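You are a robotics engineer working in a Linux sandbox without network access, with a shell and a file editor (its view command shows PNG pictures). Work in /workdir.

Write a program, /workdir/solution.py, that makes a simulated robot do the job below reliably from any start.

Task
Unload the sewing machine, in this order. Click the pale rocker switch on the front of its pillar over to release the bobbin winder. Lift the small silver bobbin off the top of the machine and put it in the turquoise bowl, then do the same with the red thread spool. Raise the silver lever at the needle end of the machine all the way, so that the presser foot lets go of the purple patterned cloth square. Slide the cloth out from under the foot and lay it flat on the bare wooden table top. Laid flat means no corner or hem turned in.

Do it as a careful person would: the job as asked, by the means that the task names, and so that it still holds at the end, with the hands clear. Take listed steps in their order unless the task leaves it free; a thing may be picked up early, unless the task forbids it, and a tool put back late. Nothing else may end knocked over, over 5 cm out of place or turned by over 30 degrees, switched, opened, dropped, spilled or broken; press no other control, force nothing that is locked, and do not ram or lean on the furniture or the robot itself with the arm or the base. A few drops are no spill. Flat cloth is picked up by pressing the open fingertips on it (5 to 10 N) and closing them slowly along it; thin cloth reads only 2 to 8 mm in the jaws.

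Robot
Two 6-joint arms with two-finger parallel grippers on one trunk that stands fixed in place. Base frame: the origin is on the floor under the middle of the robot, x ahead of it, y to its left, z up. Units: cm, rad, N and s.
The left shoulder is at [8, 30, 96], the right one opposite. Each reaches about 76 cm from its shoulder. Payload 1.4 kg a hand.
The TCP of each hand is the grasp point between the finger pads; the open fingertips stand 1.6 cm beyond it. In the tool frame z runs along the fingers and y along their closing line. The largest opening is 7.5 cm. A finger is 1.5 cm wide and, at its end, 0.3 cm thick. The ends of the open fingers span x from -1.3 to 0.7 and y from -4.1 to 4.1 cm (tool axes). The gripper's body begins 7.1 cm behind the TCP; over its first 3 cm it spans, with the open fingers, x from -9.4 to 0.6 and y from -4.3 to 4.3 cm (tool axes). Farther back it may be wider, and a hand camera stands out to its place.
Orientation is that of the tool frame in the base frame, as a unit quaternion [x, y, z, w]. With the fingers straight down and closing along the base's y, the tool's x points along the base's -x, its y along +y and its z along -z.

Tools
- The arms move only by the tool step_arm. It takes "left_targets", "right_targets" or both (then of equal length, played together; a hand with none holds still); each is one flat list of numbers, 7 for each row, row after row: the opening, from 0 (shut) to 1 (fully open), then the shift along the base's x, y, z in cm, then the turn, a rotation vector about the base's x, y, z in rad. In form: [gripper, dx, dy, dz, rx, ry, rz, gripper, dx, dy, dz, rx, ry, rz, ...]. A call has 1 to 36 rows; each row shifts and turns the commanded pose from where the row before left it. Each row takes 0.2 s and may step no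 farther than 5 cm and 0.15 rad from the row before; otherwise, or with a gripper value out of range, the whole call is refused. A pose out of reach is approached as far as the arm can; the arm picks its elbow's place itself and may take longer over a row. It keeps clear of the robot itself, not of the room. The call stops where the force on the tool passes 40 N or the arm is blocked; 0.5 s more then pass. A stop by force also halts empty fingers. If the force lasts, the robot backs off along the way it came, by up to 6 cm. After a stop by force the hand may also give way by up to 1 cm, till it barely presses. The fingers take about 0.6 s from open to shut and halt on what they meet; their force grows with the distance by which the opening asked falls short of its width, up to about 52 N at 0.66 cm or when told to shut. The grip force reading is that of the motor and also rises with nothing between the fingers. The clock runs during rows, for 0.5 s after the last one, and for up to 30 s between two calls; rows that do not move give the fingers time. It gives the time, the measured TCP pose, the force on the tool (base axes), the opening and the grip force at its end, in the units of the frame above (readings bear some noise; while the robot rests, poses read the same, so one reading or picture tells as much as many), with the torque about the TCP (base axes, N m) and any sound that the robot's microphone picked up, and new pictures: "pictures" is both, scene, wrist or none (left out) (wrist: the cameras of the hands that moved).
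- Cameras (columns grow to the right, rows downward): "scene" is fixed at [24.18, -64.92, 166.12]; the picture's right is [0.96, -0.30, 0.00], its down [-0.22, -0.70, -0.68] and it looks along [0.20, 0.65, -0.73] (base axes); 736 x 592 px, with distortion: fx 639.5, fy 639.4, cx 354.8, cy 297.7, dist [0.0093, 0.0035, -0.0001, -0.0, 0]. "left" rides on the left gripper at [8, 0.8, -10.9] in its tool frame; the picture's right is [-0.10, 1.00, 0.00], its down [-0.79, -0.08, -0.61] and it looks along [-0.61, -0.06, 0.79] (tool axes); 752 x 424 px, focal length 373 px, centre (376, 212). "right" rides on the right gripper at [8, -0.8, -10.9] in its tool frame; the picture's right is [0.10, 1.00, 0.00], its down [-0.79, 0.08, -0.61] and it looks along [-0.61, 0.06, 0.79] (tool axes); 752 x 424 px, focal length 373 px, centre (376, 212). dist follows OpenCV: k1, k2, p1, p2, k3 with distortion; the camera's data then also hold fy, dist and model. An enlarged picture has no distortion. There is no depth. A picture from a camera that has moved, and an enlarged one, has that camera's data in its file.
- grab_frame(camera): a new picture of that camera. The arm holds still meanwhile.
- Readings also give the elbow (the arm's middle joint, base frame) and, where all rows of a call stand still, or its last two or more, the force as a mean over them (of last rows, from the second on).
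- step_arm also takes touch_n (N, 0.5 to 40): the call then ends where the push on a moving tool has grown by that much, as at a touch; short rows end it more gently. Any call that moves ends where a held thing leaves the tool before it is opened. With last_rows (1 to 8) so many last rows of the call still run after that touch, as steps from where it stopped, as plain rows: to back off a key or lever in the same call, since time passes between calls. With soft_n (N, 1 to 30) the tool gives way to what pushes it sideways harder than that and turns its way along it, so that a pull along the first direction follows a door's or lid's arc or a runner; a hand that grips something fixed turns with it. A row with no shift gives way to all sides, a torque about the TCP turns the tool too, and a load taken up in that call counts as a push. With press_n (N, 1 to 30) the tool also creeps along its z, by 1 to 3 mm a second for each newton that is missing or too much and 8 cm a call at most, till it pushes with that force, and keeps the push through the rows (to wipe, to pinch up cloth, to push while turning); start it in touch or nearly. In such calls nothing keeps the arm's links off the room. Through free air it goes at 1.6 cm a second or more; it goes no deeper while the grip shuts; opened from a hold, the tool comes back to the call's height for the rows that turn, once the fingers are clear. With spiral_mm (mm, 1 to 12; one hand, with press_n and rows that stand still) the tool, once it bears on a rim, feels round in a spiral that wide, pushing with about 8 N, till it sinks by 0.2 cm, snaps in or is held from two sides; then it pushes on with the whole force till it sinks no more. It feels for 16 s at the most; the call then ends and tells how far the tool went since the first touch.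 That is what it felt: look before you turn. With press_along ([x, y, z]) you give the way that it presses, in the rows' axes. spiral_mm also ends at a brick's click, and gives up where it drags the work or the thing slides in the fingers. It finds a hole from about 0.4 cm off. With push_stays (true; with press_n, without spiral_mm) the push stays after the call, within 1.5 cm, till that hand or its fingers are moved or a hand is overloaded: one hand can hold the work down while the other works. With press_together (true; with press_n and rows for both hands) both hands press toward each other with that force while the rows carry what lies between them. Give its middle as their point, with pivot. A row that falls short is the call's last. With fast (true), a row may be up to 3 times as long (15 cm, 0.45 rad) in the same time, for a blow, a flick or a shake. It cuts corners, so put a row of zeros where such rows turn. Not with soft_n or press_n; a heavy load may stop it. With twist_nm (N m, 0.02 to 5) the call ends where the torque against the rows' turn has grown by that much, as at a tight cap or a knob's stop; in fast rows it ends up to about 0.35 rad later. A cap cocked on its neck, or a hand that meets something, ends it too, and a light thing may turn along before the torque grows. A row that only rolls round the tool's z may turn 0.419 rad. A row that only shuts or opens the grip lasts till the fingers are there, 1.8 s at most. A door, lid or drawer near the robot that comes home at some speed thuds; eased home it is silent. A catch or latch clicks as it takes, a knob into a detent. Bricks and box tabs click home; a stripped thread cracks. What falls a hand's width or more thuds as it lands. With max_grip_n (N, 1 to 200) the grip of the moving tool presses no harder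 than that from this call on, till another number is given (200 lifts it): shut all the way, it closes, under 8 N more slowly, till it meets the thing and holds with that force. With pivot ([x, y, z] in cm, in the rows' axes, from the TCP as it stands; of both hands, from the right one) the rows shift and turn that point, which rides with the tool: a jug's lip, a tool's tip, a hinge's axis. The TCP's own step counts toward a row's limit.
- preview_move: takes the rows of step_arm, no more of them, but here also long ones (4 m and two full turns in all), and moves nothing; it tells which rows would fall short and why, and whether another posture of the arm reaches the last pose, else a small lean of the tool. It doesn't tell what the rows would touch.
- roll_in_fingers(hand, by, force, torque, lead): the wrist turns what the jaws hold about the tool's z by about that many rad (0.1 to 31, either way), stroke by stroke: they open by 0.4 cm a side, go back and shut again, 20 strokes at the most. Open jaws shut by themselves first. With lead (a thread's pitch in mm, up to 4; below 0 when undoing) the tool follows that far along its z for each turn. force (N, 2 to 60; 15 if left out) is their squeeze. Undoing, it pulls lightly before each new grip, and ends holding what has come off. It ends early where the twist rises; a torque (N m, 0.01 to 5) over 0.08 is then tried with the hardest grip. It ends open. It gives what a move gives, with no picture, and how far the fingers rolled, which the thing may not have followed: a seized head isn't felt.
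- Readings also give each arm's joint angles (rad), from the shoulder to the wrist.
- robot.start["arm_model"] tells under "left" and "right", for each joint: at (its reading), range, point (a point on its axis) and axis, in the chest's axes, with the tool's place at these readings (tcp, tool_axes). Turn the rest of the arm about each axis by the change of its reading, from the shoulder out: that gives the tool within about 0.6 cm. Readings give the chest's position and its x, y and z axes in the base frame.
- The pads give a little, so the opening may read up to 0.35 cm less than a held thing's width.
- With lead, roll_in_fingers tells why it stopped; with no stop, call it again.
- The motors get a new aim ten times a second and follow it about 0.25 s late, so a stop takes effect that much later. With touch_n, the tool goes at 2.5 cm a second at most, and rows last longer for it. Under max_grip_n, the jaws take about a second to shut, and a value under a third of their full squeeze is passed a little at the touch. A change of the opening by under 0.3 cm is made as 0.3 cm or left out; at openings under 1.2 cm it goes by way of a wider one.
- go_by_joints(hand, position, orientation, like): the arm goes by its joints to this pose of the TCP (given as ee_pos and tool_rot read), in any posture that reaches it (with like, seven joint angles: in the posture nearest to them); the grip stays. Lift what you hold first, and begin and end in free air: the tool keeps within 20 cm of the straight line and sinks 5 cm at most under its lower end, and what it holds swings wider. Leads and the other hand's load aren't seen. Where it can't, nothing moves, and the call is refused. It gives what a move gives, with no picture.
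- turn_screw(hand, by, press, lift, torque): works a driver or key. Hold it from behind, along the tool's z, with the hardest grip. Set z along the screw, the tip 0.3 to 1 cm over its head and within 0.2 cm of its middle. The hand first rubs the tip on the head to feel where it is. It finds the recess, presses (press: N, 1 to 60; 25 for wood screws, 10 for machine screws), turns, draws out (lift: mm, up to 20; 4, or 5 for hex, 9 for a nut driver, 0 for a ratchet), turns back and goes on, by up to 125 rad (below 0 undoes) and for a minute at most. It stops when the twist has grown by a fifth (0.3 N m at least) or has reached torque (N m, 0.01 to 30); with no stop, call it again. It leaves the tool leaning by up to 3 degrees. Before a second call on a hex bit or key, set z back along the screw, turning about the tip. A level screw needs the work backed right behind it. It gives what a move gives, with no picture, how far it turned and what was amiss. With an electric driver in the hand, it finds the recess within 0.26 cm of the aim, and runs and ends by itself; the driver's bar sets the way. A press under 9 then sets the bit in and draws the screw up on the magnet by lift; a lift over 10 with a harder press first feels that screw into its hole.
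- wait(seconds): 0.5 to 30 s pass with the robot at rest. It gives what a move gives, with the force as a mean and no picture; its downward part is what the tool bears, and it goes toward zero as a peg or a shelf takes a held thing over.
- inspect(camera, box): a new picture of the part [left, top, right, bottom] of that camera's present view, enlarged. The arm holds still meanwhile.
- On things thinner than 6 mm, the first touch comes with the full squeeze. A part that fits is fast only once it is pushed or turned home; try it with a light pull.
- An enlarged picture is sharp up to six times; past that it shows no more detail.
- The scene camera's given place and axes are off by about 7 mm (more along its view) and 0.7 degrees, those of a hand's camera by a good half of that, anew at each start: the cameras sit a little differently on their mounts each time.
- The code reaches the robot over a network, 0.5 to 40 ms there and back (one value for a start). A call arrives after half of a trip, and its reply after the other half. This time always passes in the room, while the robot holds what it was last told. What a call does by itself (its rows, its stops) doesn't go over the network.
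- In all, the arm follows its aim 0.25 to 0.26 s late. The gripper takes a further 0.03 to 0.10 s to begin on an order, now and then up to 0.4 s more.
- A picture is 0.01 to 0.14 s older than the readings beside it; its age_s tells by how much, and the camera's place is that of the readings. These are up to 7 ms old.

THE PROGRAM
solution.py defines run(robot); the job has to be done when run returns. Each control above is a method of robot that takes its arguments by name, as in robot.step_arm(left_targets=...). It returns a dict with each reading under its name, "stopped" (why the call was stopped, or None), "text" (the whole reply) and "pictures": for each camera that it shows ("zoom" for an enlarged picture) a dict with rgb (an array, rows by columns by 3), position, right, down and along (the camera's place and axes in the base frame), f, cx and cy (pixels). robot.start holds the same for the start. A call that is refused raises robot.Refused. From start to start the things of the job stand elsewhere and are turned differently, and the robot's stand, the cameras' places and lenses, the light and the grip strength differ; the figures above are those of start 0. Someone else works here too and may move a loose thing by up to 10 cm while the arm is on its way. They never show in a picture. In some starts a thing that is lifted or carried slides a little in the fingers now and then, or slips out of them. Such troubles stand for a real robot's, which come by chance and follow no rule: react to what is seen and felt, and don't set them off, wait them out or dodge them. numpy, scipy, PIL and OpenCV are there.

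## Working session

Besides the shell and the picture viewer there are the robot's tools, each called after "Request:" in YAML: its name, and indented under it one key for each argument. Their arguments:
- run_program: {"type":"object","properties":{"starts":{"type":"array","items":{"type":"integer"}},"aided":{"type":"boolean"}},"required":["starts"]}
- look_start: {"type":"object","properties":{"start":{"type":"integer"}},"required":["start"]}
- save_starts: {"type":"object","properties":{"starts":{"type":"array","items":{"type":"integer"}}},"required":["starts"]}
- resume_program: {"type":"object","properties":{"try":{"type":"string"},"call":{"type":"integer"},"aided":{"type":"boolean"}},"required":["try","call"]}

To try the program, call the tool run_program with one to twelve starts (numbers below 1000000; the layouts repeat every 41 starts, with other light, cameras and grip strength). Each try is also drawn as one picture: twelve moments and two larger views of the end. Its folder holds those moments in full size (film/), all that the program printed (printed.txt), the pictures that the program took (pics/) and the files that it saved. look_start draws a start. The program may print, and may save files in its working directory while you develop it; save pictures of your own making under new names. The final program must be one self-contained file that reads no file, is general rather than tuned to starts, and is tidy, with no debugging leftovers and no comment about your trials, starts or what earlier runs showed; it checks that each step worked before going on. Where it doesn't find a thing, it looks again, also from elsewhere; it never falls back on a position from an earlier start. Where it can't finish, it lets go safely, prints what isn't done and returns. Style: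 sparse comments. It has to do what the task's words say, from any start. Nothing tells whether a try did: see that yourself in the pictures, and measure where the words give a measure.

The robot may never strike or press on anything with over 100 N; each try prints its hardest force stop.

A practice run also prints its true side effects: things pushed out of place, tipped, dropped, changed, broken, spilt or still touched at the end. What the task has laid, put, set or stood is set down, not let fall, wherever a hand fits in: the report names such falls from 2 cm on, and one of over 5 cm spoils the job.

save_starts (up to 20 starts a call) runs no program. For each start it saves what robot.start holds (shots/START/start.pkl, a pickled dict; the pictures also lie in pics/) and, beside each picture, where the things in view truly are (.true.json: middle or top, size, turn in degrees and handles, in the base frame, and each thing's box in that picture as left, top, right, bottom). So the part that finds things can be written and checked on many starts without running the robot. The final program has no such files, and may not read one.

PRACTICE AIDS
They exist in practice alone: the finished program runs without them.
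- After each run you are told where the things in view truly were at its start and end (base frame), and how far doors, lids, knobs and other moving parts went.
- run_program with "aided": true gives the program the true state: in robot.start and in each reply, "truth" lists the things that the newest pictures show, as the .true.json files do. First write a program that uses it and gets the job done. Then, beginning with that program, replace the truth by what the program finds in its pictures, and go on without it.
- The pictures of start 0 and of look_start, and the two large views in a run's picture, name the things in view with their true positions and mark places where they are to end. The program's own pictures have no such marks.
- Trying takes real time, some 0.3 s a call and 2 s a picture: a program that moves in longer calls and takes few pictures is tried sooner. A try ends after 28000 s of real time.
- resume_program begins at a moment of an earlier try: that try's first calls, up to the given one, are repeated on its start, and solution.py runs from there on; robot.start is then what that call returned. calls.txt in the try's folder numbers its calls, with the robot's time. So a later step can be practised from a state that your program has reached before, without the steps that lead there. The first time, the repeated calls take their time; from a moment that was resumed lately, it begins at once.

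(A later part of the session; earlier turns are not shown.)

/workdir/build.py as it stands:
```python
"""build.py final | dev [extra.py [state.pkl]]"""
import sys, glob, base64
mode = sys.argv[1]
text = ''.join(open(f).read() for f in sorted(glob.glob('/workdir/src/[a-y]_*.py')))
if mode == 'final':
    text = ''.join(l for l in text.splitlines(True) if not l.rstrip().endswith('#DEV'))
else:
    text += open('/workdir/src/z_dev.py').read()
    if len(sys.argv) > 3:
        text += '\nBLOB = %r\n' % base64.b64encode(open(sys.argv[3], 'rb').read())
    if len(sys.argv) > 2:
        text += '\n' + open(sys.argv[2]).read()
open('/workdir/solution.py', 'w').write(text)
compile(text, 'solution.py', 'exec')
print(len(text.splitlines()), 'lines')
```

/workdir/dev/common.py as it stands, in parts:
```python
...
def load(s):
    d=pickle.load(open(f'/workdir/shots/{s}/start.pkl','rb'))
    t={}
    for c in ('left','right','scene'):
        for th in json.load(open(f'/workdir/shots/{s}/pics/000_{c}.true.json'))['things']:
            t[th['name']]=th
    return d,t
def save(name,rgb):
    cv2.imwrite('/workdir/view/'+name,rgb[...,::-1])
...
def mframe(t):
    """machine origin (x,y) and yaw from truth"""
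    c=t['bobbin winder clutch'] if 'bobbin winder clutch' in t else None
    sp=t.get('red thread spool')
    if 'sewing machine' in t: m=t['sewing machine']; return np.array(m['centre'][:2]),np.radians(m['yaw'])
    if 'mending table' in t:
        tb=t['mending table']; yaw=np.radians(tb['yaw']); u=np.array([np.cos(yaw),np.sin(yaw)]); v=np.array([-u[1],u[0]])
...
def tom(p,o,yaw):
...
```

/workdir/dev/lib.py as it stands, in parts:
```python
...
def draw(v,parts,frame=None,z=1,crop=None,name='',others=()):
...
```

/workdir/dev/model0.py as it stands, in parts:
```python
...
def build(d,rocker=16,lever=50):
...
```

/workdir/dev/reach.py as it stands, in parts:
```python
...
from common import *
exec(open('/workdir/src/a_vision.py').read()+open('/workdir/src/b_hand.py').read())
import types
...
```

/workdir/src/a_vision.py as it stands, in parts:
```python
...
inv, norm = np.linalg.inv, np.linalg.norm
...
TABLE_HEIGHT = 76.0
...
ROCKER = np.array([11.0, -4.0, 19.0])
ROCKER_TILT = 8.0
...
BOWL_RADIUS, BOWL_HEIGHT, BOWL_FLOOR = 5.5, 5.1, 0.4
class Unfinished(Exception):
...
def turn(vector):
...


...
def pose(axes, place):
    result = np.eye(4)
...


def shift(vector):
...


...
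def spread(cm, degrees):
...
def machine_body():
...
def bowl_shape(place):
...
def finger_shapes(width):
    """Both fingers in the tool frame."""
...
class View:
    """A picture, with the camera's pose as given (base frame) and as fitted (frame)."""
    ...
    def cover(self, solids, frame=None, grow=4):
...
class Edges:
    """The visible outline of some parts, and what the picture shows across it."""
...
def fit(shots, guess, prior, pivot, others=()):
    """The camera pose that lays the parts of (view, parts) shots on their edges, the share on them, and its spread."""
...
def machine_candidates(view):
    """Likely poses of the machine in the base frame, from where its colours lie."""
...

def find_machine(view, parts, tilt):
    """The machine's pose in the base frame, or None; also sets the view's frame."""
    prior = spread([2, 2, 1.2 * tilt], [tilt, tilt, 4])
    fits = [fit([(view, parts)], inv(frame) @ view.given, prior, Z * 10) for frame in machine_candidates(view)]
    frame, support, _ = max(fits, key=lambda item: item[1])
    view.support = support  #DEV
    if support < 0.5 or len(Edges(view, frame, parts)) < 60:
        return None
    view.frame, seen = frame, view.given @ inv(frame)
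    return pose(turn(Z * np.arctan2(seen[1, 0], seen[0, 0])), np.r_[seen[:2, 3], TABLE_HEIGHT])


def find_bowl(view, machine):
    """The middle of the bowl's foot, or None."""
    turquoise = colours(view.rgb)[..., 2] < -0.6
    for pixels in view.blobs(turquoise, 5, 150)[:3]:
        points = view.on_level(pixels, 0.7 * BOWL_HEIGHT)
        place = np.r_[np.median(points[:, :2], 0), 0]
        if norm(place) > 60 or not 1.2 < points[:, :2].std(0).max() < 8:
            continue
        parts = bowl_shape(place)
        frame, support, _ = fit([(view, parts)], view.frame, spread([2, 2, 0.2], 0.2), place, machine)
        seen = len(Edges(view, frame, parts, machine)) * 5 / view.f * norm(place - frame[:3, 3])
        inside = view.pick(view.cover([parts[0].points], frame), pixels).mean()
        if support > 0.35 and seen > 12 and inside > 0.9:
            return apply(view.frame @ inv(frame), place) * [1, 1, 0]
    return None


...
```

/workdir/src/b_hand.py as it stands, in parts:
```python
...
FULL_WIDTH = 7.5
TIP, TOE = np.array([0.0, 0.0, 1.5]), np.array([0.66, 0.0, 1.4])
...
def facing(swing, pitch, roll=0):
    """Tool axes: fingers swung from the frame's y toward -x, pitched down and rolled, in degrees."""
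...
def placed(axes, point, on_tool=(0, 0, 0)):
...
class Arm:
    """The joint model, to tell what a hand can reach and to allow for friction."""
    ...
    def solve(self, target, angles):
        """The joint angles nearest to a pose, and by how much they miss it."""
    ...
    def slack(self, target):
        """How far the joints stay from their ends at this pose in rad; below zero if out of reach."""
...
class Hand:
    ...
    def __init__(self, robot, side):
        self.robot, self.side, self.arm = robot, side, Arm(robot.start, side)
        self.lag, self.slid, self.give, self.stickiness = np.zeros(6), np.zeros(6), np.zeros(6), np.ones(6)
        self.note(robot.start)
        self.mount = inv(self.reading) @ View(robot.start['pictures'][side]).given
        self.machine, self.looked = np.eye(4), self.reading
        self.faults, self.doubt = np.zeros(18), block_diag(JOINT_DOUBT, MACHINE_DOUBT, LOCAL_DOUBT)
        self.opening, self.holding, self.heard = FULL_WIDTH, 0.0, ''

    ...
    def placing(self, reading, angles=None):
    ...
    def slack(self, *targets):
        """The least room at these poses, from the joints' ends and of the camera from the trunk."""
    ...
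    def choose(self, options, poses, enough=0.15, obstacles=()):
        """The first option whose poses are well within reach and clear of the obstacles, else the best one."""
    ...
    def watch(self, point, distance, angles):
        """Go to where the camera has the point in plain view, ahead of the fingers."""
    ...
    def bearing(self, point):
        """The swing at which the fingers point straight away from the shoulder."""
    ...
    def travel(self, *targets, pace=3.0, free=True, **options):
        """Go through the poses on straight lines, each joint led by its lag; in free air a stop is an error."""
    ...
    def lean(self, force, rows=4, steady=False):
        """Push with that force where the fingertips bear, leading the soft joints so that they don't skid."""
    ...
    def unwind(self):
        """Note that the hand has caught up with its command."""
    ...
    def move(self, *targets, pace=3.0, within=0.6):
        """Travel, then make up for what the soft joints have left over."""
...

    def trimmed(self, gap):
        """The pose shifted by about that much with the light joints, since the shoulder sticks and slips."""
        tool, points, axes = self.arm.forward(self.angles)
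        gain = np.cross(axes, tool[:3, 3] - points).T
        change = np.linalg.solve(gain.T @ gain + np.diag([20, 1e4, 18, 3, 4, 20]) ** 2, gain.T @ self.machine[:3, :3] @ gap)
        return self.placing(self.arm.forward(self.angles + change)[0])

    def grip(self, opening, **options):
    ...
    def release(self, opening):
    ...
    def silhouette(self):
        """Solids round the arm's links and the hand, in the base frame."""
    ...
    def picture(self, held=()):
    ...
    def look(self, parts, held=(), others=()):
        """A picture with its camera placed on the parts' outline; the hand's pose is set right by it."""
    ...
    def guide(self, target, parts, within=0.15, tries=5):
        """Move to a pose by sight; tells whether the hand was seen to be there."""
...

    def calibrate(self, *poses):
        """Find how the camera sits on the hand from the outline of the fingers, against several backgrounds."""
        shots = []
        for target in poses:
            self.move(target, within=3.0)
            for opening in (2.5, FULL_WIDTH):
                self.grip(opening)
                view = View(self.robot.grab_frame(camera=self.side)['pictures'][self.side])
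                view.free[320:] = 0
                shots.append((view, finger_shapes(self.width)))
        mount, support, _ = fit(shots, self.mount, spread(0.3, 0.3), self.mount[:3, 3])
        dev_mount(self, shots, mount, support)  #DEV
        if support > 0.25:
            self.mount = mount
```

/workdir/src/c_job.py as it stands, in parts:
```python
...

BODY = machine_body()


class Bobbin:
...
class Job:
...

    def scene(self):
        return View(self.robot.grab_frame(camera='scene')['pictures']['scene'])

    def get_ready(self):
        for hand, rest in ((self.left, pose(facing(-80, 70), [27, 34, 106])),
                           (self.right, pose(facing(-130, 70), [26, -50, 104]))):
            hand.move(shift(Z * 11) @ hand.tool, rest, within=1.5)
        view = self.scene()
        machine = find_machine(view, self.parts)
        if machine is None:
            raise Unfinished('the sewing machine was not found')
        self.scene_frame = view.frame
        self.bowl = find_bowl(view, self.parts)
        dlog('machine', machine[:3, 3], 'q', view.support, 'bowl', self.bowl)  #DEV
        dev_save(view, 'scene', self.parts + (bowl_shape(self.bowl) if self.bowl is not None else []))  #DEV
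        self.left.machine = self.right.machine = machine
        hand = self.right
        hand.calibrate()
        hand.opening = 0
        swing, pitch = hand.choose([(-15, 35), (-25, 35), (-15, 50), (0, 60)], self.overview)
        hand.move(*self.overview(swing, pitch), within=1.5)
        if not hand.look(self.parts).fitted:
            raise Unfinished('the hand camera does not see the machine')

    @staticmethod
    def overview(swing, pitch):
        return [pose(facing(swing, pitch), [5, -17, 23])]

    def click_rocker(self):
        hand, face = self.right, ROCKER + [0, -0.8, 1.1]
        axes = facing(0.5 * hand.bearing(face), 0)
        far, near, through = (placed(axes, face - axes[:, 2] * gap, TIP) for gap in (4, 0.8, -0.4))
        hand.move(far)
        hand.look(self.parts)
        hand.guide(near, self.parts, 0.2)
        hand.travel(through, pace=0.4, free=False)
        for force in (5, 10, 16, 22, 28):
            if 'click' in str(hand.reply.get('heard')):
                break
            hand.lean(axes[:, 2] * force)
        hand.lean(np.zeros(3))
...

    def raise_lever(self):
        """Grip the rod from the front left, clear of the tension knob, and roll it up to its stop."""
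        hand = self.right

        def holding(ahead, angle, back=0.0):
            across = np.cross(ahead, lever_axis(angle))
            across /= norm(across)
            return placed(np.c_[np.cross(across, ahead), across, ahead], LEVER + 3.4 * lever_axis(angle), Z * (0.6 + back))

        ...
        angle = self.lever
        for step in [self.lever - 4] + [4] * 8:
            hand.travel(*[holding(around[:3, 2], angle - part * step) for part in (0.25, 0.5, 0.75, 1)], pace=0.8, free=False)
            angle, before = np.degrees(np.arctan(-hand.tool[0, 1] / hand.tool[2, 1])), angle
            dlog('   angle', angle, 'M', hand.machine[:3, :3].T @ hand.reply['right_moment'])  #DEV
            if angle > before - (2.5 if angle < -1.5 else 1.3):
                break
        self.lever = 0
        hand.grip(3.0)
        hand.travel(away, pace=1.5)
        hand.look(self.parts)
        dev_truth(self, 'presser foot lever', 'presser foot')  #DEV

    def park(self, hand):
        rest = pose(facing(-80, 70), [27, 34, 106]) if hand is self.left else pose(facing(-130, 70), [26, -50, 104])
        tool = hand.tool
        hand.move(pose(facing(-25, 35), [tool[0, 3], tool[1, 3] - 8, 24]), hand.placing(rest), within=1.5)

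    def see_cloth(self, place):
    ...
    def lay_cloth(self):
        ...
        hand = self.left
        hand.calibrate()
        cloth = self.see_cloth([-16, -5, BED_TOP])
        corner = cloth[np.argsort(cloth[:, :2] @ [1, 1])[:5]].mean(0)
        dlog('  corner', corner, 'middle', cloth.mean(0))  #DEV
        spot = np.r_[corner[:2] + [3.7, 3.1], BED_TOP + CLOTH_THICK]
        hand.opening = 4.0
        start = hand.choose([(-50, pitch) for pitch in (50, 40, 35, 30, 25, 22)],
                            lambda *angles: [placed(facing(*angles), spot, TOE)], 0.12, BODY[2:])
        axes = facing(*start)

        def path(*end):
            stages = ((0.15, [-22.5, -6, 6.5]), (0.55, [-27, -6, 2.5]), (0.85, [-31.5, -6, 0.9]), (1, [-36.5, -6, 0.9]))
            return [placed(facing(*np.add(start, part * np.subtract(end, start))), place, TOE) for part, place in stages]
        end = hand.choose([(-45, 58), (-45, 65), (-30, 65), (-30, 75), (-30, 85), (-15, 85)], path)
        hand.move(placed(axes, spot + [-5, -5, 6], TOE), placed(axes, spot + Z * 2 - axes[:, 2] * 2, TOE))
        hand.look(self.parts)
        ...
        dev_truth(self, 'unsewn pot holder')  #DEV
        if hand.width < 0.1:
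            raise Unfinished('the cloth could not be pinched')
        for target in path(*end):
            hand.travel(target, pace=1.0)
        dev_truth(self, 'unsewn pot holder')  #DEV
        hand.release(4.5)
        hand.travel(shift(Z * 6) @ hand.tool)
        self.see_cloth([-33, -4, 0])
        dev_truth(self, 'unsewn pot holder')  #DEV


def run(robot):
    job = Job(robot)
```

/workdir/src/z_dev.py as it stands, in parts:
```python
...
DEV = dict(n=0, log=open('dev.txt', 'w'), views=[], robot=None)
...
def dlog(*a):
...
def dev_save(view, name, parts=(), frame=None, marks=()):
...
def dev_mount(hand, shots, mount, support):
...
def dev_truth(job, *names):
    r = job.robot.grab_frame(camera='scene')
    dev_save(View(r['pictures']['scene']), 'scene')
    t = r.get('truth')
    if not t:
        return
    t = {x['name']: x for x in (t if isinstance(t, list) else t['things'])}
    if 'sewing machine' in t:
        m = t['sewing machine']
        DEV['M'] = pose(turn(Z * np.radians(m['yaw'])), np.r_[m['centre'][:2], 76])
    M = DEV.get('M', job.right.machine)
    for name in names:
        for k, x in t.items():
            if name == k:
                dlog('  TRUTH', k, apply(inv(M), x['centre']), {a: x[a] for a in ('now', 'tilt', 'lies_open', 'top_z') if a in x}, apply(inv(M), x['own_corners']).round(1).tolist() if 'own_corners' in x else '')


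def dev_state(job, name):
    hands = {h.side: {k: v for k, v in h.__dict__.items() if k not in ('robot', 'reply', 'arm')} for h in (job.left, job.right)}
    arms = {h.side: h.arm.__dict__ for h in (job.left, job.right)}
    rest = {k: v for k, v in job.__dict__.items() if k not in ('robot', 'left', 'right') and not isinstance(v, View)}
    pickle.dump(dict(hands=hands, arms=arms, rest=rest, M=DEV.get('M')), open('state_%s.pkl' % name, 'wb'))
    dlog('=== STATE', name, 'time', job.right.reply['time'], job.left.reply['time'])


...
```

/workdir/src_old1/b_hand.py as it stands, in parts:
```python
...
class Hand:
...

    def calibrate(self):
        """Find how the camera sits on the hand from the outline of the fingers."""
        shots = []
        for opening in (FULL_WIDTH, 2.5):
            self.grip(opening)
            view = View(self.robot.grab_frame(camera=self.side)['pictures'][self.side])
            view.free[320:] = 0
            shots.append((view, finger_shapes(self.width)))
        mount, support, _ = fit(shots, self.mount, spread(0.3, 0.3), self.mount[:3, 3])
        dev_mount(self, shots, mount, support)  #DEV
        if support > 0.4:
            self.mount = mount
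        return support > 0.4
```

View /workdir/view/a.png

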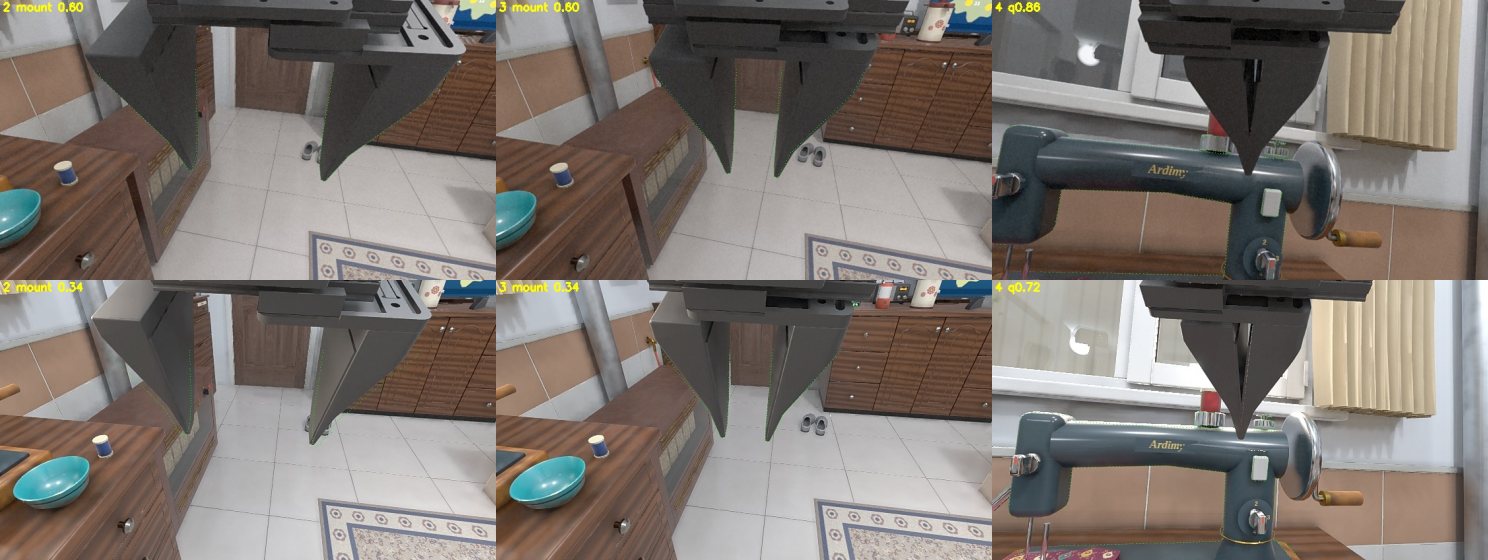

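```bash
cd /workdir; python3 - <<'E'
p='src/b_hand.py'; s=open(p).read()
a=s.index("    def calibrate(")
s=s[:a]+'''    def calibrate(self):
        """Find how the camera sits on the hand from the outline of the fingers, here and where it was done before."""
        for opening in (FULL_WIDTH, 2.5):
            self.grip(opening)
            view = View(self.robot.grab_frame(camera=self.side)['pictures'][self.side])
            view.free[320:] = 0
            self.shots.insert(0, (view, finger_shapes(self.width)))
        mount, support, _ = fit(self.shots, self.given_mount, spread(0.3, 0.3), self.given_mount[:3, 3])
        dev_mount(self, self.shots[:2], mount, support)  #DEV
        if support > 0.25:
            self.mount = mount
'''
s=s.replace("""        self.mount = inv(self.reading) @ View(robot.start['pictures'][side]).given
        self.machine, self.looked = np.eye(4), self.reading
""","""        self.mount = self.given_mount = inv(self.reading) @ View(robot.start['pictures'][side]).given
        self.machine, self.looked, self.shots = np.eye(4), self.reading, []
""")
s=s.replace('''    def trimmed(self, gap):''','''    def back_off(self):
        """Draw back from whatever the hand has run into."""
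        tool = self.tool
        self.travel(shift(Z - 5 * tool[:3, 2]) @ tool, pace=1.5, free=False)

    def trimmed(self, gap):''')
open(p,'w').write(s)

p='src/c_job.py'; s=open(p).read()
a=s.index("    def scene(self)"); b=s.index("    def raise_lever(")
s=s[:a]+'''    def scene(self):
        view = View(self.robot.grab_frame(camera='scene')['pictures']['scene'])
        view.free[view.cover(self.left.silhouette() + self.right.silhouette())] = 0
        return view

    def first_views(self):
        """Pictures of the room from one place after another, each with how far its camera may be tilted."""
        for hand in (self.left, self.right):
            hand.move(shift(Z * 11) @ hand.tool, REST[hand.side], within=1.5)
        self.right.calibrate()
        yield self.scene(), 0.8
        for swing in (-70, -110):
            self.right.move(pose(facing(swing, 80), [30, -20, 108]), within=1.5)
            yield self.scene(), 0.8
            yield self.right.picture(), 2.5

    def find_machine(self):
        for view, tilt in self.first_views():
            machine = find_machine(view, self.parts, tilt)
            dlog('machine', None if machine is None else machine[:3, 3], 'q', view.support)  #DEV
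            dev_save(view, 'scene', self.parts if machine is not None else ())  #DEV
            if machine is not None:
                self.left.machine = self.right.machine = machine
                self.bowl = find_bowl(view, self.parts)
                return True
        raise Unfinished('it is in none of the pictures')

    def take_bearings(self):
        hand = self.right

        def overview(swing, pitch):
            return [pose(facing(swing, pitch), [5, -19, 24])]
        hand.move(*overview(*hand.choose([(-15, 35), (-25, 35), (-15, 50), (0, 60)], overview)), within=1.5)
        hand.calibrate()
        if not hand.look(self.parts).fitted:
            return False
        self.before = list(self.survey(hand))
        for view in self.before:
            bowl = find_bowl(view, self.parts)
            dlog('  bowl', bowl)  #DEV
            self.bowl = self.bowl if bowl is None else bowl
        hand.move(*overview(*hand.choose([(-15, 35), (-25, 35), (-15, 50), (0, 60)], overview)), within=1.5)
        return self.bowl is not None

    def survey(self, hand):
        """Pictures from above of the table round the machine."""
        hand.opening = FULL_WIDTH
        for point in ([22, -10, 0], [2, -12, 0], [-20, -10, 0]):
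            swing = hand.bearing(point)
            hand.watch(point, 42, [(swing / 2, 100), (swing, 100), (swing / 2, 90), (swing, 90), (swing, 80), (swing, 70), (swing, 60)])
            yield hand.look(self.parts)

    def click_rocker(self):
        hand, face = self.right, ROCKER + [0, -0.8, 1.1]
        axes = facing(0.5 * hand.bearing(face), 0)
        far, near, through = (placed(axes, face - axes[:, 2] * gap, TIP) for gap in (4, 0.8, -0.4))
        if 'click' not in hand.heard:
            hand.opening = 0
            hand.move(far)
            hand.look(self.parts)
            if not hand.guide(near, self.parts, 0.2):
                return False
            hand.travel(through, pace=0.4, free=False)
            for force in (4, 7, 10, 13, 17, 21, 26, 32):
                if 'click' in hand.heard or hand.lean(axes[:, 2] * force):
                    break
            hand.lean(np.zeros(3))
        hand.move(far)
        if 'click' in hand.heard:
            self.tilt = -ROCKER_TILT
        return self.tilt < 0

    def unload(self, thing):
        if not self.right.holding and not (self.lift_off if thing.name in self.on_top else self.pick_up)(thing):
            return False
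        return self.put_in_bowl(thing)

    def pick_up(self, thing):
        dev_truth(self, thing.truth, 'turquoise bowl')  #DEV
        dev_state(self, 'lost')  #DEV
        list(self.survey(self.right))
        raise Unfinished('lost')

    def lift_off(self, thing):
        hand = self.right

        def poses(swing, pitch, deep):
            axes, grasp = facing(swing, pitch), thing.grasp + Z * max(0, -0.012 * pitch)
            return [placed(axes, grasp + Z * up, thing.on_tool + Z * (deep + back)) for up, back in ((1, 7), (1, 3), (0.8, 0), (0, 0))]
        options = [(-20, 5, 0), (-28, 0, 0), (-28, -5, 0), (-30, -5, 0.4), (-32, -10, 0.4), (-32, -10, 0.7), (-32, -15, 0.8)]
        far, near, above, around = poses(*hand.choose(options, poses, 0.17))
        hand.opening = thing.opening
        hand.move(shift([0, -5, 0]) @ far, far, within=1.0)
        hand.look(self.parts)
        if not (hand.guide(near, self.parts, 0.3) and hand.guide(above, self.parts, 0.25)):
            hand.move(far)
            return False
        for _ in range(4):
            hand.guide(around, self.parts, thing.within)
            width = hand.grip(0, max_grip_n=25)
            if abs(width - thing.width) < 0.35:
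                break
            hand.grip(thing.opening)
            around = shift(Z * (0.2 if width > thing.width else -0.2)) @ around
        else:
            hand.move(above, far)
            return False
        hand.holding = 0.5
        dev_state(self, 'gripped')  #DEV
        for force in (2, 4, 6, 8, 11, 15, 20):
            hand.lean(Z * force, steady=force > 2)
            if hand.tool[2, 3] > around[2, 3] + 2.2:
                break
        hand.unwind()
        self.on_top.discard(thing.name)
        dev_truth(self, thing.truth)  #DEV
        hand.travel(pose(facing(-20, 10), [around[0, 3] - 3, -11, 30]))
        return True

    def put_in_bowl(self, thing):
        hand = self.right

        def poses(swing, pitch):
            axes, ahead = facing(swing, pitch), facing(swing, 0)[:, 2]
            return [pose(axes, self.bowl + Z * up - ahead * back)
                    for up, back in ((BOWL_HEIGHT + 6, 3), (BOWL_HEIGHT + 2.5, 0), (BOWL_FLOOR + thing.below, -thing.ahead))]
        swing = hand.bearing(self.bowl)
        angles = hand.choose([(swing, 70), (swing, 60), (swing, 50)], poses)
        hand.move(poses(*angles)[0], within=1.5)
        for stage in range(2):
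            view = hand.look(self.parts, [thing.held], bowl_shape(self.bowl))
            bowl = find_bowl(view, self.parts)
            dlog('  bowl', bowl)  #DEV
            if bowl is not None:
                self.bowl = bowl
            hand.travel(poses(*angles)[stage + 1], pace=1.5, free=stage == 0)
        view = hand.look(self.parts, [thing.held], bowl_shape(self.bowl))  #DEV
        dlog('  bowl at floor', find_bowl(view, self.parts))  #DEV
        hand.release(thing.width + 1.2)
        hand.move(*poses(*angles)[1::-1], within=1.5)
        view = hand.look(self.parts, (), bowl_shape(self.bowl))
        dlog('  bowl after', find_bowl(view, self.parts))  #DEV
        dev_truth(self, thing.truth, 'turquoise bowl')  #DEV
        return True

'''+s[b:]
s=s.replace('''BODY = machine_body()
''','''BODY = machine_body()
REST = {'left': pose(facing(-80, 70), [27, 34, 106]), 'right': pose(facing(-130, 70), [26, -50, 104])}
''')
s=s.replace('''        hand.grip(3.0)
        hand.travel(away, pace=1.5)
        hand.look(self.parts)
        dev_truth(self, 'presser foot lever', 'presser foot')  #DEV
''','''        hand.grip(3.0)
        hand.travel(shift(Z * 1.3) @ holding(around[:3, 2], 0), pace=0.5, free=False)
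        hand.lean(Z * 3)
        hand.lean(np.zeros(3))
        hand.travel(shift(Z * 0.5) @ away, pace=1.5)
        hand.look(self.parts)
        dev_truth(self, 'presser foot lever', 'presser foot')  #DEV
        self.park(hand)
        return True
''')
s=s.replace('''        rest = pose(facing(-80, 70), [27, 34, 106]) if hand is self.left else pose(facing(-130, 70), [26, -50, 104])
''','')
s=s.replace("hand.placing(rest)","hand.placing(REST[hand.side])")
s=s.replace("BODY[2:])","BODY[4:])")
s=s.replace('''        self.see_cloth([-33, -4, 0])
        dev_truth(self, 'unsewn pot holder')  #DEV
''','''        self.see_cloth([-33, -4, 0])
        dev_truth(self, 'unsewn pot holder')  #DEV
        return True

    def persist(self, step, *args):
        """Try a step again until it has been seen to work."""
        for _ in range(5):
            try:
                if step(*args):
                    return
                dlog('RETRY')  #DEV
            except Slipped:
                dlog('SLIPPED')  #DEV
                continue
            except Blocked:
                dlog('BLOCKED')  #DEV
                for hand in (self.left, self.right):
                    if hand.reply['stopped']:
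                        hand.back_off()
        raise Unfinished('it failed again and again')
''')
a=s.index("def run(robot)")
s=s[:a]+'''def run(robot):
    job = Job(robot)
    steps = [('find the sewing machine', job.find_machine),
             ('find the bowl', job.take_bearings),
             ('click the rocker switch', job.click_rocker),
             ('put the bobbin in the bowl', job.unload, Bobbin),
             ('put the spool in the bowl', job.unload, Spool),
             ('raise the lever', job.raise_lever),
             ('lay the cloth on the table', job.lay_cloth)]
    steps = steps[dev_start(job):]  #DEV
    try:
        while steps:
            job.persist(*steps[0][1:])
            steps.pop(0)
            dev_state(job, str(7 - len(steps)))  #DEV
    except (Unfinished, robot.Refused) as reason:
        print('Could not %s: %s.' % (steps[0][0], reason))
        print('Not done: %s.' % ', '.join(step[0] for step in steps))
'''
open(p,'w').write(s)

p='src/z_dev.py'; s=open(p).read()
a=s.index("def dev_state")
s=s[:a]+'''def dev_pack(v):
    return dict(jpg=cv2.imencode('.png', v.raw)[1], f=v.f, centre=v.centre, given=v.given, frame=v.frame, free=np.packbits(v.free))


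def dev_unpack(d):
    g = d['given']
    v = View(dict(rgb=cv2.imdecode(d['jpg'], 1), f=d['f'], cx=d['centre'][0] + .5, cy=d['centre'][1] + .5, right=g[:3, 0], down=g[:3, 1], along=g[:3, 2], position=g[:3, 3]))
    v.frame, v.free = d['frame'], np.unpackbits(d['free'])[:v.free.size].reshape(v.free.shape)
    return v


def dev_state(job, name):
    if name.isdigit():
        DEV['step'] = int(name)
    hands = {h.side: {k: v for k, v in h.__dict__.items() if k not in ('robot', 'reply', 'arm', 'shots')} for h in (job.left, job.right)}
    arms = {h.side: h.arm.__dict__ for h in (job.left, job.right)}
    rest = {k: v for k, v in job.__dict__.items() if k not in ('robot', 'left', 'right', 'before') and not isinstance(v, (View, Hand))}
    before = [dev_pack(v) for v in getattr(job, 'before', [])]
    DEV['states'] = DEV.get('states', 0) + 1
    name = name if not os.path.exists('state_%s.pkl' % name) else '%s%d' % (name, DEV['states'])
    pickle.dump(dict(hands=hands, arms=arms, rest=rest, M=DEV.get('M'), step=DEV.get('step', 0), before=before), open('state_%s.pkl' % name, 'wb'))
    dlog('=== STATE', name, 'time', job.right.reply['time'], job.left.reply['time'])


BLOB = None


def dev_start(job):
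    if BLOB is None:
        return 0
    import base64
    s = pickle.loads(base64.b64decode(BLOB))
    job.__dict__.update(s['rest'])
    job.before = [dev_unpack(d) for d in s['before']]
    for side in ('left', 'right'):
        h = getattr(job, side)
        h.__dict__.update(s['hands'][side])
        h.arm.__dict__.update(s['arms'][side])
    if s['M'] is not None:
        DEV['M'] = s['M']
    DEV['step'] = s['step']
    return s['step']


class Hand(Hand):
    def __init__(self, robot, side):
        if BLOB is None:
            return super().__init__(robot, side)
        self.robot, self.arm, self.reply, self.shots = robot, Arm.__new__(Arm), dict(time=0, stopped=None), []
'''
s=s.replace("""    r = job.robot.grab_frame(camera='scene')
""","""    if 'truth' not in job.robot.start and BLOB is None:
        return
    r = job.robot.grab_frame(camera='scene')
""")
open(p,'w').write(s)
E
cat > dev/res.sh <<'E'
#!/bin/bash
# res.sh RUN STATE [xN] : build for resuming, print the call number
cd /workdir
python3 build.py dev dev/${3:-x0}.py runs/$1/state_$2.pkl
t=$(grep -a "=== STATE $2 time" runs/$1/dev.txt | tail -1 | awk '{print ($(NF-1)>$NF)?$(NF-1):$NF}')
grep -a -A2 " $t s" runs/$1/calls.txt
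E
echo "" > dev/x0.py; python3 build.py dev
cat > dev/t19.py <<'E'
import sys,types,json; sys.path.insert(0,'/workdir/dev')
from lib import *
from PIL import Image
d,t=load(14); r=types.SimpleNamespace(start=d); job=Job(r)
for h in (job.left,job.right):
    h.reading=REST[h.side]; h.angles=h.arm.solve(h.reading,h.arm.rest)[0]
pic=dict(d['pictures']['scene']); pic['rgb']=np.array(Image.open('runs/030_start14/pics/004_scene.png').convert('RGB'))
v=View(pic); v.free[v.cover(job.left.silhouette()+job.right.silhouette())]=0
M=find_machine(v,job.parts,0.8); print(M,v.support,mframe(t))
im=draw(v,job.parts if M is not None else ()); im[v.free==0]//=2
save('a.png',im)
for s in (0,4,23,30,40,8,1,6,27):
    d,t=load(s)
    for side in ('left','right'):
        h=Hand(types.SimpleNamespace(start=d),side)
        print(s,side,h.arm.low.round(2),h.slack(pose(facing(-70,80),[30,-20,108]),pose(facing(-110,80),[30,-20,108]))) if s==0 else 0
E
python3 dev/t19.py
```

```text
1223 lines
[[ 0.72  0.7   0.   62.91]
 [-0.7   0.72  0.   -7.5 ]
 [ 0.    0.    1.   76.  ]
 [ 0.    0.    0.    1.  ]] 0.5176848874598071 (array([65.1, -4.2]), np.float64(-0.7853981633974483))
0 left [-2.58 -1.54  0.29 -1.54  0.03 -2.06] -1.5005602291509512
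0 right [-2.58 -1.54  0.29 -1.54  0.03 -2.06] -0.12022793603415474
```

View /workdir/view/a.png

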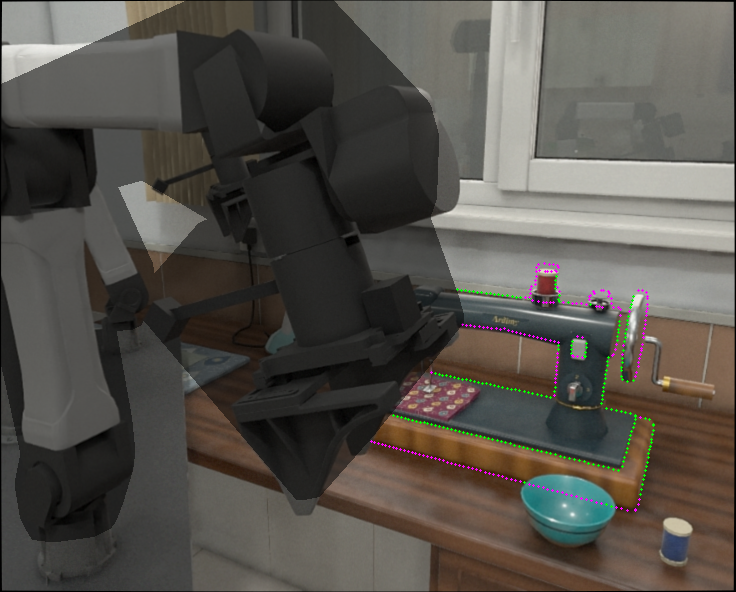

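```bash
cd /workdir; python3 - <<'E'
p='src/a_vision.py'; s=open(p).read()
a=s.index("def find_machine(view"); b=s.index("def find_bowl(")
s=s[:a]+'''def find_machine(view, parts, tilt):
    """The machine's likeliest pose in the base frame and the share of its outline seen; also sets the view's frame."""
    prior, best, guesses = spread([2, 2, 1.2 * tilt], [tilt, tilt, 4]), (None, 0.0), machine_candidates(view)
    for _ in range(3):
        for guess in guesses:
            frame, support, _ = fit([(view, parts)], inv(guess) @ view.given, prior, Z * 10)
            if support > best[1] and len(Edges(view, frame, parts)) > 60:
                view.frame, seen = frame, view.given @ inv(frame)
                best = pose(turn(Z * np.arctan2(seen[1, 0], seen[0, 0])), np.r_[seen[:2, 3], TABLE_HEIGHT]), support
        guesses = [best[0]] * 2 if best[1] else []
    return best


'''+s[b:]
open(p,'w').write(s)
p='src/c_job.py'; s=open(p).read()
a=s.index("    def find_machine(self)"); b=s.index("    def take_bearings(")
s=s[:a]+'''    def find_machine(self):
        best = 0.45
        for view, tilt in self.first_views():
            machine, support = find_machine(view, self.parts, tilt)
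            dlog('machine', None if machine is None else machine[:3, 3], 'q', support)  #DEV
            dev_save(view, 'scene', self.parts if machine is not None else ())  #DEV
            if support > best:
                best, found, self.bowl = support, machine, find_bowl(view, self.parts)
            if best > 0.65:
                break
        if best == 0.45:
            raise Unfinished('it is in none of the pictures')
        self.left.machine = self.right.machine = found
        return True

'''+s[b:]
s=s.replace("pose(facing(swing, 80), [30, -20, 108])","pose(facing(swing, 70), [28, -20, 104])")
open(p,'w').write(s)
E
cat > dev/t19.py <<'E'
import sys,types,json; sys.path.insert(0,'/workdir/dev')
from lib import *
from PIL import Image
d,t=load(14); r=types.SimpleNamespace(start=d); job=Job(r)
print([job.right.slack(pose(facing(s,70),[28,-20,104])) for s in (-70,-110)])
for h in (job.left,job.right):
    h.reading=REST[h.side]; h.angles=h.arm.solve(h.reading,h.arm.rest)[0]
pic=dict(d['pictures']['scene']); pic['rgb']=np.array(Image.open('runs/030_start14/pics/004_scene.png').convert('RGB'))
v=View(pic); v.free[v.cover(job.left.silhouette()+job.right.silhouette())]=0
M,q=find_machine(v,job.parts,0.8); print(M[:2,3],q,mframe(t))
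for s in list(range(42))+[64,71]:
    d,t=load(s); job=Job(types.SimpleNamespace(start=d)); o,yaw=mframe(t)
    v=View(d['pictures']['scene']); v.free[v.cover(job.left.silhouette()+job.right.silhouette())]=0
    M,q=find_machine(v,job.parts,0.8)
    b=find_bowl(v,job.parts) if q>0.45 else None
    tb=tom(t['turquoise bowl']['centre'],o,yaw) if 'turquoise bowl' in t else None
    print(s,'%.2f'%q,None if M is None else (M[:2,3]-o, round(np.degrees(np.arctan2(M[1,0],M[0,0])-yaw),1)),None if b is None or tb is None else (b-tb)[:2],end=' | ' if s%2==0 else '\n')
E
time python3 dev/t19.py 2>&1 | sed 's/np.float64//g; s/array//g'
```

```text
[(0.2951764172910034), (0.19151183188021648)]
[64.26 -5.96] 0.6407766990291263 (([65.1, -4.2]), (-0.7853981633974483))
0 0.84 (([1.44, 0.59]), (-0.6)) [0.03 0.21] | 1 0.82 (([-1.62, -1.45]), (0.5)) [-0.04  0.04]
2 0.87 (([0.46, 0.41]), (-0.1)) [0.05 0.09] | 3 0.82 (([-0.39, -1.32]), (0.1)) [ 0.07 -0.1 ]
4 0.91 (([-1.02,  0.43]), (0.3)) [0.08 0.02] | 5 0.91 (([-0.28, -1.44]), (-0.6)) [-0.01 -0.01]
6 0.84 (([-1.76,  0.5 ]), (0.2)) None | 7 0.81 (([ 0.8 , -0.98]), (-0.1)) [-0.05  0.33]
8 0.87 (([-0.77, -0.4 ]), (0.1)) [ 0.06 -0.01] | 9 0.87 (([-2.66,  0.6 ]), (0.8)) [0.08 0.13]
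10 0.86 (([0.01, 0.34]), (0.2)) [0.09 0.04] | 11 0.62 (([1.13, 1.55]), (-0.4)) [ 0.29 -0.38]
12 0.83 (([1. , 0.3]), (-0.3)) None | 13 0.75 (([ 0.71, -2.28]), (-0.2)) [0.02 0.14]
14 0.45 (([-1.98, -3.03]), (-0.0)) None | 15 0.83 (([0.53, 1.64]), (-0.7)) [0.18 0.17]
16 0.85 (([-0.53,  0.43]), (-0.3)) [ 0.04 -0.04] | 17 0.91 (([-0.4 ,  0.91]), (-0.3)) [ 0.16 -0.02]
18 0.70 (([0.38, 0.16]), (-1.2)) [ 0.5  -0.56] | 19 0.77 (([-0.51,  0.04]), (-0.8)) [ 0.24 -0.25]
20 0.80 (([-0.58, -0.08]), (0.1)) [-0.17  0.2 ] | 21 0.82 (([ 0.2 , -0.48]), (0.4)) [ 0.12 -0.04]
22 0.82 (([-0.05,  0.67]), (-0.1)) [-0.11 -0.09] | 23 0.88 (([-1.28, -1.69]), (-0.6)) [ 0.21 -0.04]
24 0.93 (([-0.01, -0.21]), (0.3)) None | 25 0.91 (([ 0.62, -0.07]), (-0.3)) [-0.01  0.09]
26 0.85 (([-1.86, -0.63]), (0.4)) None | 27 0.81 (([-0.53, -0.99]), (0.5)) [-0.02  0.04]
28 0.90 (([-0.55, -2.25]), (-0.6)) [-0.02  0.02] | 29 0.91 (([ 0.91, -0.76]), (-0.8)) [ 0.01 -0.01]
30 0.92 (([ 0.04, -0.2 ]), (-0.2)) [-0.04  0.2 ] | 31 0.84 (([0.47, 2.78]), (-1.3)) None
32 0.90 (([-1.47,  0.  ]), (0.1)) None | 33 0.96 (([ 0.06, -1.  ]), (0.2)) [ 0.   -0.05]
34 0.88 (([ 0.41, -1.32]), (0.0)) [0.02 0.12] | 35 0.91 (([-0.09,  0.63]), (-0.2)) [0.05 0.03]
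36 0.84 (([ 0.28, -0.58]), (0.1)) [0.04 0.15] | 37 0.91 (([-1.29,  0.76]), (0.2)) [0.3  0.02]
38 0.77 (([0.34, 1.33]), (-0.2)) [-0.02  0.05] | 39 0.85 (([-0.4 ,  0.54]), (-0.2)) [-0.14  0.09]
40 0.83 (([0.59, 1.42]), (-0.2)) [0.14 0.2 ] | 41 0.83 (([0.16, 0.42]), (0.3)) [0.17 0.05]
64 0.75 (([-0.86, -1.25]), (-0.1)) [ 0.05 -0.1 ] | 71 0.94 (([0.12, 0.42]), (0.0)) [-0.01  0.12]
real	1m2.989s
user	1m35.537s
sys	0m0.279s
```

```bash
cd /workdir; python3 build.py dev
```

```text
1228 lines
```

Request:
run_program:
  starts: [14,40,27]
  aided: true

```text
start 14: the program ran to its end; ended at 174 s after 129 calls; force stops 0; side effects: none; picture: runs/031_start14/film.png
truly, at the start (base frame, cm): bobbin winder clutch middle [69.9, -15.0, 95.0], turned to 16.0 degrees (shut 0.0, open 16.0); bobbin middle [73.9, -13.1, 101.2], turned -135.0 degrees; turquoise bowl middle [61.0, -27.9, 78.5], turned 105.0 degrees; red thread spool middle [68.6, -7.8, 102.4], turned -135.0 degrees; presser foot lever middle [53.4, 9.1, 90.3], turned to 50.0 degrees (shut 0.0, open 50.0); unsewn pot holder middle [55.2, 3.2, 81.8], its own corners [[45.9, 3.6, 81.9], [54.7, -5.6, 81.8], [64.3, 2.8, 81.8], [55.5, 12.0, 81.8]], 100% lying open; mending table top [40.3, 21.9, 76.0], turned -45.0 degrees; iron heat dial middle [44.9, 35.7, 83.9], turned to 0.0 degrees (shut 0.0, open 270.0); iron middle [43.8, 36.8, 83.6], turned -45.0 degrees; presser foot middle [56.3, 5.4, 83.7], slid to 1.2 (shut 0.0, open 1.2); thread tension knob middle [52.8, 2.6, 94.5], turned to 0.0 degrees (shut 0.0, open 240.0); iron cord middle [32.4, 59.9, 80.9]; blue thread spool middle [70.7, -35.4, 78.2], turned -135.0 degrees; stitch length knob middle [69.4, -15.4, 89.0], turned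 to 0.0 degrees (shut 0.0, open 180.0); sewing machine middle [65.1, -4.2, 88.7], turned -45.0 degrees; iron plug middle [34.5, 67.0, 99.0], turned -45.0 degrees
truly, at the end (base frame, cm): bobbin winder clutch middle [69.9, -15.0, 95.1], turned to 0.0 degrees (shut 0.0, open 16.0); bobbin middle [62.2, -27.8, 77.4], turned -89.0 degrees; turquoise bowl middle [61.2, -27.8, 78.5], turned 104.0 degrees; red thread spool middle [61.9, -27.7, 79.7], turned -89.0 degrees; presser foot lever middle [52.8, 9.7, 92.0], turned to 0.0 degrees (shut 0.0, open 50.0); unsewn pot holder middle [39.6, 16.8, 76.4], its own corners [[30.3, 17.5, 76.9], [38.4, 8.6, 76.3], [48.7, 15.9, 76.3], [40.0, 25.1, 76.3]], 100% lying open; mending table top [40.3, 21.9, 76.0], turned -45.0 degrees; iron heat dial middle [44.9, 35.7, 83.9], turned to 0.0 degrees (shut 0.0, open 270.0); iron middle [43.8, 36.8, 83.6], turned -45.0 degrees; presser foot middle [56.3, 5.4, 84.9], slid to 0.0 (shut 0.0, open 1.2); creased tea towel middle [1.6, 47.9, 77.5], its own corners [[-20.4, 51.4, 77.5], [3.3, 27.7, 77.5], [21.7, 43.7, 77.5], [-2.0, 67.4, 77.5]], 100% lying open
truly, parts that move: bobbin winder clutch turns from 0 (shut) to 16 (open) degrees: 16 at the start, -0 to 16 on the way, 0 at the end; presser foot lever turns from 0 (shut) to 50 (open) degrees: 50 at the start, -0 to 50 on the way, 0 at the end; iron heat dial turns from 0 (shut) to 270 (open) degrees: 0 at the start, 0 to 0 on the way, 0 at the end; presser foot slides from 0 (shut) to 12 (open) mm: 12 at the start, -0 to 12 on the way, 0 at the end; thread tension knob turns from 0 (shut) to 240 (open) degrees: 0 at the start, 0 to 0 on the way, 0 at the end; stitch length knob turns from 0 (shut) to 180 (open) degrees: 0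 at the start, 0 to 0 on the way, 0 at the end; sewing machine flywheel turns from 0 (shut) to 360 (open) degrees: -0 at the start, -0 to -0 on the way, 0 at the end; sewing machine crank turns from 0 (shut) to 360 (open) degrees: -0 at the start, -0 to -0 on the way, 0 at the end

start 40: the program ran to its end; ended at 172 s after 129 calls; force stops 0; side effects: none; picture: runs/031_start40/film.png
truly, at the start (base frame, cm): bobbin winder clutch middle [76.9, -15.0, 95.0], turned to 16.0 degrees (shut 0.0, open 16.0); bobbin middle [81.0, -13.1, 101.2], turned -135.0 degrees; turquoise bowl middle [61.9, -19.6, 78.5], turned 35.0 degrees; red thread spool middle [75.7, -7.8, 102.4], turned -135.0 degrees; presser foot lever middle [60.4, 9.1, 90.3], turned to 50.0 degrees (shut 0.0, open 50.0); unsewn pot holder middle [62.3, 3.2, 81.8], its own corners [[52.9, 3.6, 81.9], [61.8, -5.6, 81.8], [71.4, 2.8, 81.8], [62.5, 12.0, 81.8]], 100% lying open; mending table top [47.4, 21.9, 76.0], turned -45.0 degrees; iron heat dial middle [52.0, 35.7, 83.9], turned to 0.0 degrees (shut 0.0, open 270.0); iron middle [50.9, 36.8, 83.6], turned -45.0 degrees; iron cord middle [39.4, 59.9, 80.9]; presser foot middle [63.4, 5.4, 83.7], slid to 1.2 (shut 0.0, open 1.2); thread tension knob middle [59.9, 2.6, 94.5], turned to 0.0 degrees (shut 0.0, open 240.0); creased tea towel middle [8.7, 47.9, 77.5], its own corners [[-13.3, 51.4, 77.5], [10.4, 27.7, 77.5], [28.8, 43.7, 77.5], [5.0, 67.4, 77.5]], 100% lying open; table ironing board middle [8.5, 48.1, 76.7], turned -45.0 degrees; stitch length knob middle [76.5, -15.4, 89.0], turned to 0.0 degrees (shut 0.0, open 180.0); blue thread spool middle [77.8, -35.4, 78.2], turned -135.0 degrees
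truly, at the end (base frame, cm): bobbin winder clutch middle [76.9, -15.0, 95.1], turned to 0.0 degrees (shut 0.0, open 16.0); bobbin middle [63.7, -18.7, 77.4], turned -78.0 degrees; turquoise bowl middle [61.9, -19.6, 78.5], turned 35.0 degrees; red thread spool middle [62.6, -20.9, 78.5], turned -97.0 degrees; presser foot lever middle [59.9, 9.7, 92.0], turned to 0.0 degrees (shut 0.0, open 50.0); unsewn pot holder middle [46.3, 15.7, 76.4], its own corners [[37.5, 18.6, 77.3], [43.1, 7.9, 76.3], [54.8, 12.7, 76.3], [48.5, 23.8, 76.3]], 100% lying open; mending table top [47.4, 21.9, 76.0], turned -45.0 degrees; iron heat dial middle [52.0, 35.7, 83.9], turned to 0.0 degrees (shut 0.0, open 270.0); thread tension knob middle [59.9, 2.6, 94.5], turned to 0.0 degrees (shut 0.0, open 240.0); iron middle [50.9, 36.8, 83.6], turned -45.0 degrees; presser foot middle [63.4, 5.4, 84.9], slid to 0.0 (shut 0.0, open 1.2); creased tea towel middle [8.7, 47.9, 77.5], its own corners [[-13.3, 51.4, 77.5], [10.4, 27.7, 77.5], [28.8, 43.7, 77.5], [5.0, 67.4, 77.5]], 100% lying open
truly, parts that move: bobbin winder clutch turns from 0 (shut) to 16 (open) degrees: 16 at the start, -0 to 16 on the way, 0 at the end; presser foot lever turns from 0 (shut) to 50 (open) degrees: 50 at the start, -0 to 50 on the way, 0 at the end; iron heat dial turns from 0 (shut) to 270 (open) degrees: 0 at the start, 0 to 0 on the way, 0 at the end; presser foot slides from 0 (shut) to 12 (open) mm: 12 at the start, -0 to 12 on the way, 0 at the end; thread tension knob turns from 0 (shut) to 240 (open) degrees: 0 at the start, 0 to 0 on the way, 0 at the end; stitch length knob turns from 0 (shut) to 180 (open) degrees: 0 at the start, 0 to 0 on the way, 0 at the end; sewing machine flywheel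 turns from 0 (shut) to 360 (open) degrees: -0 at the start, -0 to -0 on the way, 0 at the end; sewing machine crank turns from 0 (shut) to 360 (open) degrees: -0 at the start, -0 to -0 on the way, 0 at the end

start 27: the program ran to its end; ended at 191 s after 153 calls; force stops 1, the hardest at 40 N; side effects: quilt is still touched; picture: runs/031_start27/film.png
truly, at the start (base frame, cm): bobbin winder clutch middle [69.9, -22.1, 95.0], turned to 16.0 degrees (shut 0.0, open 16.0); bobbin middle [73.9, -20.2, 101.2], turned -135.0 degrees; turquoise bowl middle [61.8, -33.9, 78.5], turned 144.0 degrees; red thread spool middle [68.6, -14.8, 102.4], turned -135.0 degrees; unsewn pot holder middle [55.2, -3.8, 81.8], its own corners [[45.9, -3.5, 81.9], [54.7, -12.7, 81.8], [64.3, -4.3, 81.8], [55.5, 5.0, 81.8]], 100% lying open; mending table top [40.3, 14.8, 76.0], turned -45.0 degrees; iron heat dial middle [44.9, 28.6, 83.9], turned to 0.0 degrees (shut 0.0, open 270.0); iron middle [43.8, 29.7, 83.6], turned -45.0 degrees; iron cord middle [32.4, 52.8, 80.9]; thread tension knob middle [52.8, -4.5, 94.5], turned to 0.0 degrees (shut 0.0, open 240.0); stitch length knob middle [69.4, -22.5, 89.0], turned to 0.0 degrees (shut 0.0, open 180.0); sewing machine middle [65.1, -11.3, 88.7], turned -45.0 degrees; creased tea towel middle [1.6, 40.8, 77.5], its own corners [[-20.4, 44.4, 77.5], [3.3, 20.7, 77.5], [21.7, 36.6, 77.5], [-2.0, 60.4, 77.5]], 100% lying open; presser foot middle [56.3, -1.7, 83.7], slid to 1.2 (shut 0.0, open 1.2); table ironing board middle [1.4, 41.0, 76.7], turned -45.0 degrees; blue thread spool middle [70.7, -42.4, 78.2], turned -135.0 degrees
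truly, at the end (base frame, cm): bobbin winder clutch middle [69.9, -22.1, 95.1], turned to 0.0 degrees (shut 0.0, open 16.0); bobbin middle [62.8, -33.9, 77.0], turned -159.0 degrees; turquoise bowl middle [62.9, -34.2, 78.5], turned 151.0 degrees; red thread spool middle [62.8, -35.8, 78.6], turned -91.0 degrees; presser foot lever middle [52.8, 2.6, 92.0], turned to 0.0 degrees (shut 0.0, open 50.0); unsewn pot holder middle [55.2, -3.5, 81.8], its own corners [[45.9, -3.1, 81.9], [54.7, -12.1, 81.8], [64.3, -3.9, 81.8], [55.2, 5.1, 81.8]], 100% lying open; mending table top [40.3, 14.8, 76.0], turned -45.0 degrees; presser foot middle [56.3, -1.7, 84.9], slid to 0.0 (shut 0.0, open 1.2); thread tension knob middle [52.8, -4.5, 94.5], turned to 0.0 degrees (shut 0.0, open 240.0); sewing machine middle [65.1, -11.3, 88.7], turned -45.0 degrees; stitch length knob middle [69.4, -22.5, 89.0], turned to 0.0 degrees (shut 0.0, open 180.0); iron heat dial middle [44.9, 28.6, 83.9], turned to 0.0 degrees (shut 0.0, open 270.0); iron middle [43.8, 29.7, 83.6], turned -45.0 degrees; sewing machine flywheel middle [77.4, -23.7, 96.5], turned to 0.0 degrees (shut 0.0, open 360.0); thread drawer middle [69.6, -30.8, 62.8], slid to 0.0 (shut 0.0, open 32.8); sewing machine crank middle [82.0, -28.2, 91.2], turned to 0.0 degrees (shut 0.0, open 360.0)
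truly, parts that move: bobbin winder clutch turns from 0 (shut) to 16 (open) degrees: 16 at the start, 0 to 16 on the way, 0 at the end; iron heat dial turns from 0 (shut) to 270 (open) degrees: 0 at the start, 0 to 0 on the way, 0 at the end; thread tension knob turns from 0 (shut) to 240 (open) degrees: 0 at the start, 0 to 0 on the way, 0 at the end; stitch length knob turns from 0 (shut) to 180 (open) degrees: 0 at the start, 0 to 0 on the way, 0 at the end; presser foot slides from 0 (shut) to 12 (open) mm: 12 at the start, 0 to 12 on the way, 0 at the end; sewing machine flywheel turns from 0 (shut) to 360 (open) degrees: -0 at the start, -0 to -0 on the way, 0 at the end; sewing machine crank turns from 0 (shut) to 360 (open) degrees: -0 at the start, -0 to -0 on the way, 0 at the end; presser foot lever turns from 0 (shut) to 50 (open) degrees: 50 at the start, -0 to 50 on the way, 0 at the end
Could not lay the cloth on the table: the cloth could not be pinched.
Not done: lay the cloth on the table.
```

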